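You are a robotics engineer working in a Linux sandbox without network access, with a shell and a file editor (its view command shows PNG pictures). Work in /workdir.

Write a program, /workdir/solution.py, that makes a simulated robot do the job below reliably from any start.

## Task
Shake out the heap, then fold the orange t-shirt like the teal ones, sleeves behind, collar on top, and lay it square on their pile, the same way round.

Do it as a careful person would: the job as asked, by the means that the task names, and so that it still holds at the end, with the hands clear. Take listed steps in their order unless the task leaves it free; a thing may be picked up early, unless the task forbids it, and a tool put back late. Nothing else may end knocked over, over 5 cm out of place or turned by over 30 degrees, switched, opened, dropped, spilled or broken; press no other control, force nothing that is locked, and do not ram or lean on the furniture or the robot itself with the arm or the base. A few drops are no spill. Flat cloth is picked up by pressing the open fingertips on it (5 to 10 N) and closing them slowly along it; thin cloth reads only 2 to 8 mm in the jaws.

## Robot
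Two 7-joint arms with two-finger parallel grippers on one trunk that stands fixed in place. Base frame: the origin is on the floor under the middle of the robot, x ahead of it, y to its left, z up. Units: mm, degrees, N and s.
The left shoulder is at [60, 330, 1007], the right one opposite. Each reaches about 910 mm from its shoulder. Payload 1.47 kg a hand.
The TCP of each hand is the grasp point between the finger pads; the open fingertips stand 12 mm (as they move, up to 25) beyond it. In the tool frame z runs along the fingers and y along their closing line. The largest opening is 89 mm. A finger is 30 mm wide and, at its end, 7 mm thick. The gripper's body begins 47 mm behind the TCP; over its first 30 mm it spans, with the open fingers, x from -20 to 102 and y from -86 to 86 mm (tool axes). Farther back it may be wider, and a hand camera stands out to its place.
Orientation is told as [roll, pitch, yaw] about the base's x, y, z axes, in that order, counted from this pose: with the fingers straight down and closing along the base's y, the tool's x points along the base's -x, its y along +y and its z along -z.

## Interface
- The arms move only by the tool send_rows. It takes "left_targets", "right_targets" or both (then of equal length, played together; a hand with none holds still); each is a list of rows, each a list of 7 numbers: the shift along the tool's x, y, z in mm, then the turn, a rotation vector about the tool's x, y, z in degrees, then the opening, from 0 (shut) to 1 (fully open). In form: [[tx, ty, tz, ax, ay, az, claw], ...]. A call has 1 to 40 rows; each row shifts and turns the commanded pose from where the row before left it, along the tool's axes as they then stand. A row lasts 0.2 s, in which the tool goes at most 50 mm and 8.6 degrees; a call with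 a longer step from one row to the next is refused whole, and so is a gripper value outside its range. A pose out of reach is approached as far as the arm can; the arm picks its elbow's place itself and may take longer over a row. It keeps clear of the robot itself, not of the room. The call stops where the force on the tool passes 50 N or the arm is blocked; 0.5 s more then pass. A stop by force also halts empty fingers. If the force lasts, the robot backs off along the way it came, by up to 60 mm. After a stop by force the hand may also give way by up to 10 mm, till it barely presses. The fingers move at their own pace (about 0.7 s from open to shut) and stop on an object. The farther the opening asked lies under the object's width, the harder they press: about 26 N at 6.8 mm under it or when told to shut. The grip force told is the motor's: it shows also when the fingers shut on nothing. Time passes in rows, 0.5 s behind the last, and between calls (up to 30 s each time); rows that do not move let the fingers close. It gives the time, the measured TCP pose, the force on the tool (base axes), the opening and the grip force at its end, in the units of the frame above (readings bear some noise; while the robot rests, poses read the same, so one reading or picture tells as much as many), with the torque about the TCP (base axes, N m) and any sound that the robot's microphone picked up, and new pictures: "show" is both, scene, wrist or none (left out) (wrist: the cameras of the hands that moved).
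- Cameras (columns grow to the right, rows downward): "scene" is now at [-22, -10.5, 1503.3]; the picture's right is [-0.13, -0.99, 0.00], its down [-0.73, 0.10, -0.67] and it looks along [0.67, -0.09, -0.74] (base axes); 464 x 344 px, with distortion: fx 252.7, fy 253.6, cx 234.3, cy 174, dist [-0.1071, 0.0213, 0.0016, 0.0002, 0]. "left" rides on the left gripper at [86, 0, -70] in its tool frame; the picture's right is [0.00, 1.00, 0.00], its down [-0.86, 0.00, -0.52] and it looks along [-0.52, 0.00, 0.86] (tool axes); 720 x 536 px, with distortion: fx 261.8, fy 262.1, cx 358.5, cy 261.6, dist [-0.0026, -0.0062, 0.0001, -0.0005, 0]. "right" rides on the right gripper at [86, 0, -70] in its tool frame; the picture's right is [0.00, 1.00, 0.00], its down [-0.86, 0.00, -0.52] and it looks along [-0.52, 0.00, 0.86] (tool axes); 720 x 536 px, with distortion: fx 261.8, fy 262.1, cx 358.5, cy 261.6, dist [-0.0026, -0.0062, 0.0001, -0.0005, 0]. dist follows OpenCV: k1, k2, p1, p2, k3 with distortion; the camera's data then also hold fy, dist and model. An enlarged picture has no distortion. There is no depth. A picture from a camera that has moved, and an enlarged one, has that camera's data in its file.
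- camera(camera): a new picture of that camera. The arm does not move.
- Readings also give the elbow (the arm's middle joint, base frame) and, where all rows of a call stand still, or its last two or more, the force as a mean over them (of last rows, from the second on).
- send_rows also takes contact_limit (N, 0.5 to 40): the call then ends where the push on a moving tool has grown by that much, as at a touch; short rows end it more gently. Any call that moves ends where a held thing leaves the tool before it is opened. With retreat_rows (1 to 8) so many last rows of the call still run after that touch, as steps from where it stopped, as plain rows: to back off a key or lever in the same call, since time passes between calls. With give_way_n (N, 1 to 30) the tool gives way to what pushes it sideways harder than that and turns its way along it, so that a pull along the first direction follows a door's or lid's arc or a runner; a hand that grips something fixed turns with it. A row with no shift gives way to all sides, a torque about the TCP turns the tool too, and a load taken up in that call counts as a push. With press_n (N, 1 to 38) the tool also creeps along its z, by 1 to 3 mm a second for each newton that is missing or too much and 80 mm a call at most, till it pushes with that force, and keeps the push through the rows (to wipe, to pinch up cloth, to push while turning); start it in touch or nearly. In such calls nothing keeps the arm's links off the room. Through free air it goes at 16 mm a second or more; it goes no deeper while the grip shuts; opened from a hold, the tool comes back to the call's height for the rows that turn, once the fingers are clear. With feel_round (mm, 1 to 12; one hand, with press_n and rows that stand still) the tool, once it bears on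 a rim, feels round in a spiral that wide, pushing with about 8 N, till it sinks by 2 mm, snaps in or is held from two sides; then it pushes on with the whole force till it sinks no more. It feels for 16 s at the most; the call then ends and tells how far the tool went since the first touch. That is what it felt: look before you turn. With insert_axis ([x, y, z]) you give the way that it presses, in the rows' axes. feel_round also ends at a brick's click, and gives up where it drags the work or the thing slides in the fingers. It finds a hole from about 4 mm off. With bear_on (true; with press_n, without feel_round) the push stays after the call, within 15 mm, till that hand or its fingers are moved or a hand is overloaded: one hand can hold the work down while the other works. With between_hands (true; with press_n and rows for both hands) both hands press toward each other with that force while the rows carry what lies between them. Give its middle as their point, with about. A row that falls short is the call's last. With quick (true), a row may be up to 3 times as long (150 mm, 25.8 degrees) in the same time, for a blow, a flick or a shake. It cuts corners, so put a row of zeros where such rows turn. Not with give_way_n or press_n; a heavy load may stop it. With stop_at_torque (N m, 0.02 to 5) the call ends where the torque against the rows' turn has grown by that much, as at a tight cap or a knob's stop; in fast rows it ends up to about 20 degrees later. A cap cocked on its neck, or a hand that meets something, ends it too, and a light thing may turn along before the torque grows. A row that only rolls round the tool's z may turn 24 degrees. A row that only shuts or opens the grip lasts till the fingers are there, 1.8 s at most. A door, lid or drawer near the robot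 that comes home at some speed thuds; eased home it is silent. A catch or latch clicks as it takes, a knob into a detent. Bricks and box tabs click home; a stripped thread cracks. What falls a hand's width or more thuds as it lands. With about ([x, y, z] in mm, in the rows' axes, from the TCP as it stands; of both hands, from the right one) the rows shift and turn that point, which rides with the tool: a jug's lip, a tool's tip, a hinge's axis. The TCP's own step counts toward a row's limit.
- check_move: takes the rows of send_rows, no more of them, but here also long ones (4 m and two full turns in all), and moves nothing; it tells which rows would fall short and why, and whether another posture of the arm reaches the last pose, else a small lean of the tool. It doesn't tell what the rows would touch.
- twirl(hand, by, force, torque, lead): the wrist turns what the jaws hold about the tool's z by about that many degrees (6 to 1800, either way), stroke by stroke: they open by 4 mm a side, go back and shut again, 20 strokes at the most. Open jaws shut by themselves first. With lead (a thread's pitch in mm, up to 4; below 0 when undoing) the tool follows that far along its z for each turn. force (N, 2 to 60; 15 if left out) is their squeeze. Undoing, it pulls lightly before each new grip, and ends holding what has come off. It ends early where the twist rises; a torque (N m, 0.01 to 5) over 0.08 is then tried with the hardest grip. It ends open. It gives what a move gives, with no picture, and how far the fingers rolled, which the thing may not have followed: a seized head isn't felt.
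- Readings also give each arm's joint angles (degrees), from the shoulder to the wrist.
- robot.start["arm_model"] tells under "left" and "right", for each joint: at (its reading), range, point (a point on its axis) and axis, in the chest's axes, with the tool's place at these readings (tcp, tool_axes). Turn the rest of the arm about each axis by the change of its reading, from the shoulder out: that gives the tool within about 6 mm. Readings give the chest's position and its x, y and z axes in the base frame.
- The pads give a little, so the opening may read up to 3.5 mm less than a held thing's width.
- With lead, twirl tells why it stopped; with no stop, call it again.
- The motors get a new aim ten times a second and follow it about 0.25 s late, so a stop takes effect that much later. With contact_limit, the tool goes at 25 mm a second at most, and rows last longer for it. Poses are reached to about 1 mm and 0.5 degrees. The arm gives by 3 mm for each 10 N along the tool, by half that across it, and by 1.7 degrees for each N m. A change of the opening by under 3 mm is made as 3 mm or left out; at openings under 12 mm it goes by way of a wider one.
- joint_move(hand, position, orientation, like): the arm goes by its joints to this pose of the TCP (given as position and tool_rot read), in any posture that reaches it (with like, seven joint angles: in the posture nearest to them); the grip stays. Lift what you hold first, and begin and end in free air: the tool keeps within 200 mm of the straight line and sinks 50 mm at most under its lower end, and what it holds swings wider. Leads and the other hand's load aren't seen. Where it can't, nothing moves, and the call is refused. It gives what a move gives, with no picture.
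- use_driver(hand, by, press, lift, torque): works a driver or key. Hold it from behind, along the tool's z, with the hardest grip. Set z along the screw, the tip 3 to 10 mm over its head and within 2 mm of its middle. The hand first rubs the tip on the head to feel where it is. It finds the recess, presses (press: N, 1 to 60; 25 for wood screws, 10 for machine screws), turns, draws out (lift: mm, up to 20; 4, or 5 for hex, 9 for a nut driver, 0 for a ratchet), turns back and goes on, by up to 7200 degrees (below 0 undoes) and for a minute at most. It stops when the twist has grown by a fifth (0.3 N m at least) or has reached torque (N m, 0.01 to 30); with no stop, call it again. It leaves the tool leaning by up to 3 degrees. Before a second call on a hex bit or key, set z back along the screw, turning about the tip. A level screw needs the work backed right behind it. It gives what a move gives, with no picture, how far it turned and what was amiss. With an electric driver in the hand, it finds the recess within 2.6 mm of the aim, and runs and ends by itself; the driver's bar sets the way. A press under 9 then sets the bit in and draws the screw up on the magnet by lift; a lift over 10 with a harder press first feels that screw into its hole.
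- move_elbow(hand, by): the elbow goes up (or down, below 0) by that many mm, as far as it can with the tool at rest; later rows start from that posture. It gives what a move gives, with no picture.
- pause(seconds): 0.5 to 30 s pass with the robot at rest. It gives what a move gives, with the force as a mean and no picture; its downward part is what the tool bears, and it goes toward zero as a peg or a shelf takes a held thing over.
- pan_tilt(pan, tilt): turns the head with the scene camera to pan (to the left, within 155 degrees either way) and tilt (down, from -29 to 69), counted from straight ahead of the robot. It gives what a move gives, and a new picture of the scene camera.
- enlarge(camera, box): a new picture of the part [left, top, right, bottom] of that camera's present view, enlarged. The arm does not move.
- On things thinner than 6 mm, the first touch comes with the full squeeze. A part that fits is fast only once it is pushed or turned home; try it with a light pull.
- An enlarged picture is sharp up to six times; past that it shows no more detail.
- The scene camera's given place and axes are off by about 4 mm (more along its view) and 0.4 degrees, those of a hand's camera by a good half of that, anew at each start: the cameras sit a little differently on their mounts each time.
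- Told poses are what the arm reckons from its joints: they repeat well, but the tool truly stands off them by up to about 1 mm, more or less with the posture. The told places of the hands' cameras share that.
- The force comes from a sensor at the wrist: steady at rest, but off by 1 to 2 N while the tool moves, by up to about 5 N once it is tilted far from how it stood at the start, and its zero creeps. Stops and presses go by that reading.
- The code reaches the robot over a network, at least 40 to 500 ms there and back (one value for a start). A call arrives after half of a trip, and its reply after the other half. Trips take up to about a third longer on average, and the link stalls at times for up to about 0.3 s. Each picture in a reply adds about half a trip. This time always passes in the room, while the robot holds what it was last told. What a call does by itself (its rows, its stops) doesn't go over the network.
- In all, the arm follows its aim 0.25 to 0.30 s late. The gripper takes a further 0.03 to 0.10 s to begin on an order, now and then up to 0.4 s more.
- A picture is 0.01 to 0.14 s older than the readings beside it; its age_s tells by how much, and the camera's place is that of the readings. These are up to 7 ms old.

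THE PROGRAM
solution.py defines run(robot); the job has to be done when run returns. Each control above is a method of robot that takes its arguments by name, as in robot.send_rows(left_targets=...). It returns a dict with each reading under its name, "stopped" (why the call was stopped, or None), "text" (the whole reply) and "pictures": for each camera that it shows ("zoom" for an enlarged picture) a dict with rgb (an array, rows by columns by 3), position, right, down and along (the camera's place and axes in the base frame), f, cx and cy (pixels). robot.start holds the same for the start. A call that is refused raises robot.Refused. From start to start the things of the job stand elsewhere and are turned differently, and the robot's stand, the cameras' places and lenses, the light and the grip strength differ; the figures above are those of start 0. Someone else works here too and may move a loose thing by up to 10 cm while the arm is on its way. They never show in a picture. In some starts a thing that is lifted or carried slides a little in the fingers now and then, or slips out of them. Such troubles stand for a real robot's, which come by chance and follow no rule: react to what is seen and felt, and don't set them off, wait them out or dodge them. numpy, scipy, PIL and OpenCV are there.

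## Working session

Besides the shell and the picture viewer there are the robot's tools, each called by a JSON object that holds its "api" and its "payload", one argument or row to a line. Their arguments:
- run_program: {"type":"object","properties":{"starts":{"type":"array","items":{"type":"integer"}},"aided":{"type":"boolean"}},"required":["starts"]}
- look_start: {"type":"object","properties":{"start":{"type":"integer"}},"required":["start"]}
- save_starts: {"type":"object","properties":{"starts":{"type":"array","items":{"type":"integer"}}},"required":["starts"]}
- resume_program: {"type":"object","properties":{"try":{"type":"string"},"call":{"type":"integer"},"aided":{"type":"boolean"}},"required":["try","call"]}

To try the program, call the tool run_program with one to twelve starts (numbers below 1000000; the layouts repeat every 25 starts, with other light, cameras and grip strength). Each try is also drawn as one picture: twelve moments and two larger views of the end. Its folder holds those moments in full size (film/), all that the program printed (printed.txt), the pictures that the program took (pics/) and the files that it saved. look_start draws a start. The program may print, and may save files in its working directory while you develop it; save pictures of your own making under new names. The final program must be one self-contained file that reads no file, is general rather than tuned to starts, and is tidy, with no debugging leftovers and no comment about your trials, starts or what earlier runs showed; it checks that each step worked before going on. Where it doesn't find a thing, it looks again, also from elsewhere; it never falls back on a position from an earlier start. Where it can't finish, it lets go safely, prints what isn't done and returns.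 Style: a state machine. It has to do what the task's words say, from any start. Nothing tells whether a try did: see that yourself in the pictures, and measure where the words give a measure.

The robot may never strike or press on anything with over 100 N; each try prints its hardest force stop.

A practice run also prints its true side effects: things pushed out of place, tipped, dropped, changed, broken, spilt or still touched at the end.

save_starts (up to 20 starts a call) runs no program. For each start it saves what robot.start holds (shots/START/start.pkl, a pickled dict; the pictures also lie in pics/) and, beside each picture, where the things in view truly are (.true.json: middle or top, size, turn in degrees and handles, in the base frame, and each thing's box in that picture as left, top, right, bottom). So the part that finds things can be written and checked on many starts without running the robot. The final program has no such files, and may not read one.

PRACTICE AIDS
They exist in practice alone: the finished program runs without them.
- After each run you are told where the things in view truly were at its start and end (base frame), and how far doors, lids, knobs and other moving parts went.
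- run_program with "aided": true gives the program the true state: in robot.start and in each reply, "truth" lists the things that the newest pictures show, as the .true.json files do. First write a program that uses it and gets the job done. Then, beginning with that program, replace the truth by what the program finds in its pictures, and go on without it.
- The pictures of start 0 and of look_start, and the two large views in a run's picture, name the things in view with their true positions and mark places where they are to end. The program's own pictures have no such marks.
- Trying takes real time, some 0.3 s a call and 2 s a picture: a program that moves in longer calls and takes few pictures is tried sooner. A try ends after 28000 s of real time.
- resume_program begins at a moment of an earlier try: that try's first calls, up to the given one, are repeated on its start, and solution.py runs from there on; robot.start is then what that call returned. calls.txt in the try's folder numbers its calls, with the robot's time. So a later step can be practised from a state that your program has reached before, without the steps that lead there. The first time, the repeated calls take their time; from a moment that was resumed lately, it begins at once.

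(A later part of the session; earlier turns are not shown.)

```bash
cd /workdir; ls; ls dev; sed -n 1,330p dev/core.py
```

```text
__pycache__
dev
pics
runs
shots
solution.py
start0
build.sh
cam.py
core.py
dbg.py
e1.py
e2.py
e3.py
e4.py
e5.py
e6.py
fk.py
fs.py
ik.py
lib0.py
lib1.py
lib2.py
lib3.py
mock.py
mock2.py
show.py
v0.py
v10.py
"""Shake out the orange t-shirt, fold it like the teal ones and lay it on their pile.

The cloth is limp, so every step holds it taut between both hands:
  shake_out  lifts the heap by two far ends, shakes it and draws it out on the table
  spread     does the same by the hem corners: the shirt then lies front up, collar away
  tuck       lifts one side along its fold line and lays it back with the sleeve behind
  stack      lifts the strip at its middle, so that it hangs in half, and lays it on the pile
A look from above follows each step and decides the next. Units: mm, degrees, base frame.
"""
from collections import Counter, namedtuple

import cv2
import numpy as np
from scipy import ndimage
from scipy.spatial.distance import cdist
from scipy.spatial.transform import Rotation

# The robot.
SIDE = {'left': 1, 'right': -1}
SHOULDER = {hand: np.array([60.0, 330.0 * side, 1007.0]) for hand, side in SIDE.items()}
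TIP = 25.0              # fingertips beyond the TCP
HAND_LENGTH = 272.0     # wrist joint to fingertips
WRIST_OFFSET = 76.0
ARM_LENGTH = 630.0      # shoulder to wrist joint, nearly straight
FULL_REACH = 890.0      # shoulder to fingertips, with some freedom left to turn the hand
EMPTY = 0.7             # shut jaws read less than this without cloth

# The shirt.
BODY_WIDTH = 320.0
HANG_LENGTH = 410.0     # from the pinched hem down to the collar
PRINT_RADIUS = 54.0
PRINT_TO_COLLAR = 165.0
PRINT_TO_HEM = 265.0

# The handling.
PRESS = 7.0             # newtons on the cloth while pinching
BITE = 13.0             # cloth inside the jaws
HANG_X = 620.0
HANG_HEIGHT = 460.0
HEM_INSET = 20.0        # the hem is let go this far from the table's edge
HEM_LEAN = 10.0
HEM_SWEEP = 32.0
FOLD_SPREAD = 13.0      # a fold settles this far outside the line it was pinched on
TUCK_CLAW = 0.35
PEEL = 125.0            # a side is lifted this high, to let its sleeve hang free
TUCK_PULL = 18.0
TUCK_DRAG = 12.0
TUCK_LEAN = (20.0, 15.0)
TUCK_SWEEP = 20.0
STACK_CLAW = 0.45
STACK_PULL = 6.0
STACK_SHORT = 20.0      # the hanging packet reaches this far beyond the leaning fingers
TOLERANCE = 22.0

# Top views cover this part of the room, at one pixel a millimetre.
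CORNER = np.array([330, -560])
EXTENT = (700, 1180)

MOST_TRIES = {'survey': 3, 'shake_out': 7, 'spread': 7, 'tuck': 9, 'stack': 4, 'recover': 10}


class Trouble(Exception):
    """A step did not go as planned."""


# ---------------------------------------------------------------------------- poses

def unit(angle):
    return np.array([np.cos(np.radians(angle)), np.sin(np.radians(angle))])


def bearing(vector):
    return float(np.degrees(np.arctan2(vector[1], vector[0])))


def across(vector):
    return np.array([-vector[1], vector[0]])


def wrapped(angle, low=-180.0, period=360.0):
    return (angle - low) % period + low


def pose(xy, z, lean=(0, 0), spin=0.0, claw=0.0):
    """Fingertip place, lean of the fingers from straight down, spin and opening.

    At spin 0 the jaws close along y and the hand's camera is on the far side.
    """
    return np.array([xy[0], xy[1], z, lean[0], lean[1], spin, claw], float)


def shifted(p, by=(0, 0), up=0.0, lean=(0, 0), claw=None):
    return pose(p[:2] + by, p[2] + up, p[3:5] + lean, p[5], p[6] if claw is None else claw)


def axes(p):
    turn = Rotation.from_rotvec([p[4], -p[3], 0], degrees=True) * Rotation.from_euler('z', p[5], degrees=True)
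    return turn.as_matrix() @ np.diag([1.0, -1, -1])


def angle_between(a, b):
    return np.degrees(Rotation.from_matrix(a.T @ b).magnitude())


def clearance(p, claw=None):
    """Height of the fingertips' middle above their lowest corner."""
    tool = axes(p)
    return 15 * abs(tool[2, 0]) + (44.5 * (p[6] if claw is None else claw) + 7) * abs(tool[2, 1])


def arm_span(hand, p):
    """Distance from shoulder to wrist that a pose needs."""
    along = axes(p)[:, 2]
    wrist = p[:3] - HAND_LENGTH * along - SHOULDER[hand]
    ahead = wrist @ along
    return np.hypot(ahead, np.sqrt(max(wrist @ wrist - ahead ** 2, 0)) - WRIST_OFFSET)


def first_in_reach(hand, poses, limit=ARM_LENGTH):
    nearest = None
    for p in poses:
        span = arm_span(hand, p)
        if span <= limit:
            return p
        if nearest is None or span < nearest[0]:
            nearest = span, p
    return nearest[1]


def in_reach(hand, p, way=None, limit=ARM_LENGTH):
    """The pose, with the fingers leaning outward as far as the arm needs."""
    if way is None:
        way = unit(0.6 * bearing(p[:2] - SHOULDER[hand][:2]))
    return first_in_reach(hand, (shifted(p, lean=k * way) for k in range(80)), limit)


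def pointing(hand, tip, along, line):
    """A pose with the fingers as near to `along`, and the pinched pleat to `line`, as reach allows."""
    outward = (tip - SHOULDER[hand]) / np.linalg.norm(tip - SHOULDER[hand])

    def blend(share):
        way = (1 - share) * along + share * outward
        lean = unit(bearing(way)) * np.degrees(np.arctan2(np.hypot(way[0], way[1]), -way[2]))
        tool = axes(pose(tip, tip[2], lean))
        return pose(tip, tip[2], lean, bearing([line @ tool[:, 0], -line @ tool[:, 1]]))

    return first_in_reach(hand, map(blend, np.arange(0, 1, 0.02)))


def touching(hand, xy, z, spin, claw, lean=(0, 0)):
    """The pose in which both open fingertips rest on a level surface, either side of xy."""
    way = unit(spin) * np.sign(unit(spin) @ (xy - SHOULDER[hand][:2]))
    p = in_reach(hand, pose(xy, z + 45, lean, spin, claw), way, ARM_LENGTH - 8)
    tool = axes(p)
    p[:2] += 13 * tool[:2, 0] * np.clip(tool[2, 0] * 4, -1, 1)
    p = in_reach(hand, p, way)
    p[2] = z + clearance(p)
    return p


def abreast(centre, half, z, spins, angle=90.0, lean=(0, 0)):
    """Poses of both hands, `half` either side of a centre; the left one lies toward `angle`."""
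    return {hand: in_reach(hand, pose(centre + side * half * unit(angle), z, lean, spins[hand] + angle - 90),
                           limit=ARM_LENGTH - 18)
            for hand, side in SIDE.items()}


# ---------------------------------------------------------------------------- vision

def project(picture, places):
    """Pixel columns and rows of places in the room; negative where the lens does not reach."""
    offset = np.float32(places) - np.float32(picture['position'])
    depth = np.maximum(offset @ np.float32(picture['along']), 1)
    x, y = (offset @ np.float32(picture[axis]) / depth for axis in ('right', 'down'))
    k1, k2, p1, p2, k3 = map(float, picture.get('dist', [0] * 5))
    r = np.minimum(x * x + y * y, 3.5)
    gain = 1 + r * (k1 + r * (k2 + r * k3))
    column = picture['f'] * (x * gain + 2 * p1 * x * y + p2 * (r + 2 * x * x)) + picture['cx']
    row = picture.get('fy', picture['f']) * (y * gain + p1 * (r + 2 * y * y) + 2 * p2 * x * y) + picture['cy']
    return np.float32(np.where(r < 3.5, column, -9)), np.float32(np.where(r < 3.5, row, -9))


def redraw(pictures, places):
    """Colours of a grid of places; later pictures cover earlier ones, the unseen stays black."""
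    rgb = np.zeros(places.shape, np.uint8)
    for picture in pictures:
        column, row = project(picture, places)
        height, width = picture['rgb'].shape[:2]
        seen = (column > 1) & (column < width - 2) & (row > 1) & (row < height - 2)
        rgb[seen] = cv2.remap(np.ascontiguousarray(picture['rgb']), column, row, cv2.INTER_LINEAR)[seen]
    return rgb


def hues(rgb):
    """Log ratios of red to green and of green to blue, which shade hardly changes."""
    level = np.log(cv2.GaussianBlur(np.float32(rgb), (0, 0), 1.2) + 4)
    return level[..., 0] - level[..., 1], level[..., 1] - level[..., 2]


def detail(rgb):
    level = np.log(np.float32(rgb).sum(2) + 12)
    return cv2.GaussianBlur(level, (0, 0), 1.1) - cv2.GaussianBlur(level, (0, 0), 4)


def disc(radius):
    return cv2.getStructuringElement(cv2.MORPH_ELLIPSE, (2 * radius + 1,) * 2)


def opened(mask, radius):
    return cv2.morphologyEx(np.uint8(mask), cv2.MORPH_OPEN, disc(radius)) > 0


def eroded(mask, radius):
    return cv2.erode(np.uint8(mask), disc(radius)) > 0


def largest_patch(mask, gap):
    mask = cv2.morphologyEx(np.uint8(opened(mask, 2)), cv2.MORPH_CLOSE, disc(gap))
    count, labels, stats, _ = cv2.connectedComponentsWithStats(mask)
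    if count < 2:
        return mask > 0
    return ndimage.binary_fill_holes(labels == 1 + np.argmax(stats[1:, cv2.CC_STAT_AREA]))


def points(mask):
    return np.argwhere(mask) + np.float64(CORNER)


def outline(mask):
    contours = cv2.findContours(np.uint8(mask), cv2.RETR_EXTERNAL, cv2.CHAIN_APPROX_NONE)[0]
    return max(contours, key=len)[:, 0, ::-1] + np.float64(CORNER)


def values_at(image, xy):
    """Values of a top view at an array of places."""
    index = np.float32(np.asarray(xy) - CORNER)
    return ndimage.map_coordinates(np.float32(image), np.moveaxis(index, -1, 0), order=1)


class View:
    """Pictures of one camera as seen from straight above a level plane, with masks by colour."""

    def __init__(self, pictures, z):
        x, y = np.indices(EXTENT) + CORNER[:, None, None]
        self.picture = pictures[0]
        self.rgb = redraw(pictures, np.dstack([x, y, np.full(EXTENT, z)]))
        red, yellow = hues(self.rgb)
        lit = self.rgb.max(2) > 28
        brown = lit & (red > 0.05) & (red < 0.55) & (yellow > 0.15)
        if brown.sum() < 2000:
            raise Trouble('the table is not in view')
        self.wood_red = np.median(red[brown])
        red, yellow = red - self.wood_red, yellow - np.median(yellow[brown])
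        self.orange = lit & (red > 0.22) & (yellow > -0.1)
        self.teal = lit & (red < -0.55)
        self.wood = lit & (abs(red) < 0.15) & (abs(yellow) < 0.18)
        self.grey = lit & (yellow < -0.18) & ~self.teal
        self.shirt = largest_patch(self.orange, 7)
        self.print = largest_patch(self.shirt & lit & ~self.orange, 6)


class Frame(namedtuple('Frame', 'origin along')):
    """Coordinates on the table: u runs along a shirt toward its collar, v to the left of that."""

    def at(self, u, v):
        return self.origin + np.multiply.outer(u, self.along) + np.multiply.outer(v, across(self.along))

    def sample(self, mask, us, vs):
        return values_at(mask, self.at(*np.meshgrid(us, vs, indexing='ij')))

    def sides(self, mask, us):
        """Lowest and highest v of the mask at each u."""
        vs = np.arange(-280.0, 281)
        return self.limits(self.sample(mask, us, vs) > 0.5, vs)

    def ends(self, mask, vs):
        """Lowest and highest u of the mask at each v."""
        us = np.arange(-350.0, 501)
        return self.limits(self.sample(mask, us, vs).T > 0.5, us)

    @staticmethod
    def limits(lines, steps):
        hit = lines.any(1)
        return np.where(hit, steps[lines.argmax(1)], 0), np.where(hit, steps[::-1][lines[:, ::-1].argmax(1)], 0)

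    def centred(self, mask, us):
        """The frame, moved onto the line midway between the mask's sides."""
        low, high = self.sides(mask, us)
        even = abs(high - low - np.median(high - low)) < 10
        if even.sum() < 8:
            return self
        slope, offset = np.polyfit(us[even], (low + high)[even] / 2, 1)
        return Frame(self.at(0, offset), unit(bearing(self.along) + np.degrees(np.arctan(slope))))


Pile = namedtuple('Pile', 'frame length width')
Hem = namedtuple('Hem', 'frame width fit')
Hanging = namedtuple('Hanging', 'depth middle print_seen')


def surface_height(first, second, mask, heights):
    """The height at which the masked texture of a top view agrees best between two pictures."""
    xy = points(mask)
    xy = xy[::len(xy) // 20000 + 1]
    if len(xy) < 1000:
        raise Trouble('too little is in view to tell its height')
    textures = [(picture, np.clip(detail(picture['rgb']), -0.06, 0.06)) for picture in (first, second)]

    def agreement(z):
        places = np.c_[xy, np.full(len(xy), z)][None]
        a, b = (cv2.remap(texture, *project(picture, places), cv2.INTER_LINEAR)[0] for picture, texture in textures)
        return a @ b / np.sqrt((a @ a) * (b @ b) + 1e-9)

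    return float(max(heights, key=agreement))


def find_pile(view, collar_way=None):
    """The teal pile. Its collar shows as the strongest texture, unless its rough way is given."""
    mask = largest_patch(view.teal, 4)
    if mask.sum() < 15000:
        return None
    centre, _, angle = cv2.minAreaRect(np.float32(outline(mask)))
    if collar_way is None:
        inner = eroded(mask, 12)
        texture = cv2.GaussianBlur(abs(detail(view.rgb)) * inner, (0, 0), 4)
        collar_way = points(texture > np.percentile(texture[inner], 90)).mean(0) - centre
    along = max((unit(angle + 90 * k) for k in range(4)), key=lambda way: way @ collar_way)
    us = np.arange(-80.0, 71, 5)
    frame = Frame(np.array(centre), along).centred(mask, us)
    low, high = frame.sides(mask, us)
```

```bash
cd /workdir; sed -n 330,640p dev/core.py
```

```text
    low, high = frame.sides(mask, us)
    near, far = frame.ends(mask, np.arange(-70.0, 71, 2))
    near, far = np.median(near), far.max()
    return Pile(Frame(frame.at((near + far) / 2, 0), frame.along), far - near, np.percentile(high - low, 80))


def find_hem(view):
    """The squarest end of the outline that is as wide as the body; its fit is 1 at best."""
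    centre, grid = points(view.shirt).mean(0), np.arange(-420.0, 421, 4)
    best = None
    for angle in range(0, 360, 4):
        frame = Frame(centre, unit(angle))
        cloth = frame.sample(view.shirt, grid, grid)
        inner, outer = (cv2.boxFilter(cloth, -1, (wide, deep), anchor=(wide // 2, before), normalize=False,
                                      borderType=cv2.BORDER_CONSTANT)
                        for wide, deep, before in ((77, 25, 0), (89, 31, 6)))
        fits = (inner - 1.5 * (outer - inner)) / (77 * 25)
        row, column = np.unravel_index(fits.argmax(), fits.shape)
        if best is None or fits[row, column] > best[0]:
            best = fits[row, column], Frame(frame.at(grid[row], grid[column]), frame.along)
    fit, frame = best
    us = np.arange(25.0, 150, 5)
    for _ in range(2):
        frame = frame.centred(view.shirt, us)
        edge = np.median(frame.ends(view.shirt, np.arange(-130.0, 131, 10))[0])
        frame = Frame(frame.at(edge, 0), frame.along)
    low, high = frame.sides(view.shirt, us)
    return Hem(frame, np.median(high - low), fit)


def find_front(view, along, folded_width):
    """The middle line of a shirt lying front up, roughly `along`, with its origin at the print; else None."""
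    if view.print.sum() < 0.7 * np.pi * PRINT_RADIUS ** 2:
        return None
    centre = points(view.print).mean(0)
    frame = Frame(centre, along)
    vs, us = np.arange(25.0, 71), np.arange(-230.0, -110, 10)
    for _ in range(3):
        necks = []
        for side in (1, -1):
            far = frame.ends(view.shirt, side * vs)[1]
            necks.append(frame.at(far.max(), side * vs[far > far.max() - 2].mean()))
        collar, waist = np.mean(necks, 0), centre
        if abs(np.linalg.norm(collar - centre) - PRINT_TO_COLLAR) > 25:
            return None
        edges = np.median(frame.sides(view.shirt, us), axis=1)
        if edges[1] - edges[0] > 0.7 * folded_width:
            halves = np.where(abs(edges) > (BODY_WIDTH + folded_width) / 4, BODY_WIDTH, folded_width) / 2
            waist = frame.at(us.mean(), np.mean(edges - halves * (-1, 1)))
        along = unit(bearing(collar - waist))
        frame = Frame(collar + along * ((centre - collar) @ along), along)
    return frame


def find_ends(view, allowed, adjacent):
    """Places to pinch at the two farthest corners of the outline, or at two neighbouring ones."""
    rim = outline(view.shirt)[::2]
    rim = rim[values_at(allowed, rim) > 0.5]
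    if len(rim) < 10:
        raise Trouble('no edge of the shirt can be reached')
    distances = cdist(rim, rim)
    first, second = rim[list(np.unravel_index(distances.argmax(), distances.shape))]
    if adjacent:
        third = rim[abs((rim - first) @ across(second - first)).argmax()]
        first, second = third, max(first, second, key=lambda end: np.linalg.norm(end - third))
    cloth = points(view.shirt)
    return [cloth[np.linalg.norm(cloth - end, axis=1) < 32].mean(0) for end in (first, second)]


def find_hanging(picture, table, hands):
    """What the head sees of the shirt below the hands, whose middle is given."""
    below, y = np.mgrid[0:int(hands[2] - table):2, -300:300:2]
    places = np.dstack([np.full(y.shape, hands[0] + 10), hands[1] + y, hands[2] - below])
    orange = hues(redraw([picture], places))[0] - View([picture], table).wood_red > 0.33
    cloth = largest_patch(orange, 2)
    if cloth.sum() < 3000:
        raise Trouble('no shirt hangs from the hands')
    body = cloth & (below > 120)
    front = (cloth & ~orange)[np.hypot(below - PRINT_TO_HEM + 15, y) < PRINT_RADIUS + 30]
    return Hanging(np.percentile(below[cloth], 99), y[body].mean() if body.any() else 0.0, front.mean() > 0.1)


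# ---------------------------------------------------------------------------- motion

class Arms:
    """Moves the hands through poses and keeps watch on what they hold."""

    def __init__(self, robot):
        self.robot = robot
        self.reading = robot.start
        self.aim = {}
        self.holding = {}       # hand: the pose in which it pinched

    def rotation(self, hand):
        turn = Rotation.from_euler('xyz', self.reading[hand + '_tool_rot'], degrees=True)
        return turn.as_matrix() @ np.diag([-1.0, 1, -1])

    def tip(self, hand):
        return self.reading[hand + '_position'] + TIP * self.rotation(hand)[:, 2]

    def poses(self, hands=SIDE):
        return {hand: np.r_[self.tip(hand), self.aim[hand][3:]] for hand in hands}

    def half_gap(self):
        return np.linalg.norm(self.tip('left') - self.tip('right')) / 2

    def unfold(self, z):
        """Brings each arm into its working posture, elbow up and camera on the far side."""
        for hand in ('right', 'left'):
            place = [540, 230 * SIDE[hand], z]
            self.reading = self.robot.joint_move(hand=hand, position=place, orientation=[0, 0, 180],
                                                 like=[12, 10, 5, 115, 0, 50, 15])
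            if self.reading['stopped']:
                raise Trouble(self.reading['stopped'])
            self.aim[hand] = pose(place, z - TIP, claw=1)

    def plan(self, legs):
        """Cuts legs into rows of poses. A leg maps hands to poses and may name a 'step' or 'rows'."""
        current = self.poses([hand for hand in SIDE if any(hand in leg for leg in legs)])
        path = []
        for leg in legs:
            goal = {hand: in_reach(hand, leg[hand]) if hand in leg else p for hand, p in current.items()}
            count = leg.get('rows', 1)
            for hand in goal:
                change = goal[hand] - current[hand]
                lean, spin = np.hypot(change[3], change[4]), abs(change[5])
                length = np.linalg.norm(change[:3]) + TIP * np.radians(lean)
                turn = 1.03 * np.hypot(lean, spin) + 0.3 * min(lean, spin)
                count = max(count, int(np.ceil(length / leg.get('step', 48))), int(np.ceil(turn / 8.3)))
            for share in np.arange(1, count + 1) / count:
                path.append({hand: in_reach(hand, p + share * (goal[hand] - p), limit=ARM_LENGTH + 6)
                             for hand, p in current.items()})
            current = goal
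        return path

    def rows(self, hand, poses, speed):
        place, tool = np.array(self.reading[hand + '_position'], float), self.rotation(hand)
        if angle_between(tool, axes(self.aim[hand])) < 1:
            tool = axes(self.aim[hand])
        rows = []
        for p in poses:
            shift = tool.T @ (p[:3] - TIP * axes(p)[:, 2] - place)
            turn = Rotation.from_matrix(tool.T @ axes(p)).as_rotvec(degrees=True)
            shift *= min(1, 49.8 * speed / (np.linalg.norm(shift) + 1e-9))
            turn *= min(1, 8.55 * speed / (np.linalg.norm(turn) + 1e-9))
            rows.append([*map(float, shift), *map(float, turn), float(np.clip(p[6], 0, 1))])
            place, tool = place + tool @ shift, tool @ Rotation.from_rotvec(turn, degrees=True).as_matrix()
        return rows

    def miss(self, row):
        return max(np.linalg.norm(p[:3] - self.tip(hand)) + 2 * angle_between(self.rotation(hand), axes(p))
                   for hand, p in row.items())

    def move(self, *legs, show='none', **options):
        """Plays the legs; a row that falls short is skipped, a few times. Returns the pictures."""
        path = self.plan(legs)
        for _ in range(5 + len(path) // 40):
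            part = path[:40]
            targets = {hand + '_targets': self.rows(hand, [row[hand] for row in part], 3 if 'quick' in options else 1)
                       for hand in part[0]}
            self.reading = self.robot.send_rows(**targets, show=show, **options)
            misses = [self.miss(row) for row in part]
            last = len(part) - 1 if misses[-1] < 12 and not self.reading['stopped'] else int(np.argmin(misses))
            self.aim.update(part[last])
            path = path[last + 1:]
            self.check_grips()
            if self.reading['stopped'] and 'contact_limit' not in options:
                raise Trouble(self.reading['stopped'])
            if self.reading['stopped'] or not path:
                return self.reading['pictures']
        raise Trouble('the arms cannot go that way')

    def check_grips(self):
        empty = [hand for hand in self.holding if self.reading[hand + '_opening'] < EMPTY]
        for hand in empty:
            del self.holding[hand]
        if empty:
            raise Trouble('no cloth in the %s hand' % ' and '.join(empty))

    def pinch(self, grips, drifts):
        """Presses the open fingertips on the cloth and closes them, drifting along the closing line."""
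        self.move(*({hand: shifted(p, up=up) for hand, p in grips.items()} | {'rows': rows}
                    for up, rows in ((20, 1), (8, 2))))
        resting = {hand: self.reading[hand + '_ft_force'][2] for hand in grips}
        for _ in range(8):
            rows = {hand + '_targets': [[0, 0, 0, 0, 0, 0, float(p[6])]] * 3 for hand, p in grips.items()}
            self.reading = self.robot.send_rows(**rows, press_n=PRESS)
            if all(self.reading[hand + '_ft_force'][2] > min(resting[hand], 0) + 0.4 * PRESS for hand in grips):
                break
        else:
            raise Trouble('the fingers found nothing to press on')
        rows = {}
        for hand, p in grips.items():
            step = axes(p).T @ np.r_[drifts[hand], 0] / 5
            rows[hand + '_targets'] = [[*map(float, step), 0, 0, 0, float(p[6] * share)]
                                       for share in (0.8, 0.6, 0.4, 0.2, 0)]
            self.aim[hand] = shifted(p, claw=0)
        self.reading = self.robot.send_rows(**rows, press_n=PRESS)
        self.holding.update(self.poses(grips))
        self.check_grips()

    def release(self, sweep, claw=0.3):
        """Opens the holding hands and strokes the pinched edge down along `sweep` before they rise."""
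        poses, self.holding = self.poses(self.holding), {}
        way = unit(bearing(sweep))
        self.move(*({hand: shifted(p, by, up, claw=claw) for hand, p in poses.items()} | pace
                    for by, up, pace in ((5 * way, 2, {'rows': 3}), (sweep, 3, {'step': 10}), (sweep, 90, {}))))


# ---------------------------------------------------------------------------- the job

class Job:
    """The state machine: each state is a method that returns the next one."""

    def __init__(self, robot):
        self.robot = robot
        self.arms = Arms(robot)
        self.tries = Counter()
        self.table = min(robot.start[hand + '_position'][2] for hand in SIDE) - 290    # until it is measured
        self.table_felt = False
        self.edge = self.lane = self.obstacles = None
        self.pile = self.pile_top = None
        self.view = self.hem = self.front = self.side = None
        self.shaken = self.turned = self.diagonal = False
        self.tucks = Counter()
        self.missing = 'the shirt is not shaken out, folded or on the pile'

    def run(self):
        state = self.survey
        while state:
            name = state.__name__
            self.tries[name] += 1
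            if self.tries[name] > MOST_TRIES.get(name, np.inf):
                state = self.give_up
                continue
            try:
                state = state()
            except (Trouble, self.robot.Refused) as trouble:
                print('%s: %s' % (name, trouble))
                state = self.recover if self.pile else self.survey

    # -- states

    def survey(self):
        """Finds the table, the pile and a free lane to work in, from two viewpoints."""
        self.arms.unfold(self.table + 240)
        aside = 90 * (self.tries['survey'] - 1)
        overview = self.pictures_from((610, 50 + aside), 410, 18)
        rough = View(overview, self.table)
        teal = largest_patch(rough.teal, 4)
        if teal.sum() < 15000:
            raise Trouble('the teal pile is not in view')
        closeup = self.pictures_from(0.92 * points(teal).mean(0) + 0.08 * overview[0]['position'][:2] - (40, 0), 290, 18)
        bare = eroded(rough.wood & View(closeup, self.table).wood, 15)
        self.table = surface_height(overview[0], closeup[0], bare, self.table + np.arange(-100, 100, 2))
        top = eroded(largest_patch(View(closeup, self.table + 40).teal, 4), 12)
        self.pile_top = surface_height(overview[0], closeup[0], top, self.table + np.arange(5, 150)) + 4
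        self.view = View(overview, self.table + 3)
        self.map_table()
        self.pile = find_pile(View(closeup, self.pile_top - 15))
        if not self.pile:
            raise Trouble('the teal pile is not in view')
        return self.shake_out if self.view.shirt.sum() > 8000 else self.look

    def look(self):
        """Looks at the shirt from above and chooses what it needs next."""
        for aside in (0, 200, -120):
            self.view = View(self.pictures_from((610, 50 + aside), 410, 18), self.table + 3)
            if self.view.shirt.sum() > 8000:
                break
        else:
            print('The orange shirt is nowhere on the table.')
            return self.give_up
        if not self.shaken:
            return self.shake_out
        self.front = find_front(self.view, unit(0), self.pile.width)
        if self.front and self.lies_ready():
            return self.choose_fold()
        self.tucks.clear()
        self.hem = find_hem(self.view)
        if self.hem.fit > 0.78 and abs(self.hem.width - BODY_WIDTH) < 45:
            return self.spread
        self.turned = False
        return self.shake_out

    def shake_out(self):
        """Takes two ends of the heap, shakes it and draws it out, so that the hem comes to show."""
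        allowed = ~cv2.dilate(np.uint8(self.obstacles), disc(30)).astype(bool)
        allowed[:int(self.edge) + 8 - CORNER[0]] = False
        right, left = sorted(find_ends(self.view, allowed, self.diagonal), key=lambda end: end[1])
        doubt = 0 if self.table_felt else 12
        grips = {hand: touching(hand, end, self.surface(end) + doubt, self.clear_spin(hand, end), 0.42)
                 for hand, end in (('left', left), ('right', right))}
        if np.linalg.norm(left - right) > 260:
            self.take(grips, hover=130)
        else:
            self.arms.move({'left': pose(left + (-30, 200), self.table + 200, claw=0.42)})
            self.take({'right': grips['right']}, hover=130)
            held = self.arms.poses()['right']
            way = unit(np.clip(wrapped(bearing(right - left), -270), -110, -70))
            self.arms.move({'right': shifted(held, up=25)},
                           {'right': pose(left + max(215, np.linalg.norm(left - right)) * way, held[2] + 28)})
            self.take({'left': grips['left']}, hover=130)
        if not self.table_felt:
            felt = min(p[2] - clearance(p) for p in self.arms.holding.values()) - 3
            error = float(np.clip(felt - self.table, -25, 15))
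            self.table, self.pile_top, self.table_felt = self.table + error, self.pile_top + error, True
        spins = dict.fromkeys(SIDE, 0)
        half, hanging = self.lift_and_shake(spins)
        self.shaken, self.diagonal = True, half > 220
        self.missing = 'the shirt is shaken out, but not folded or on the pile'
```

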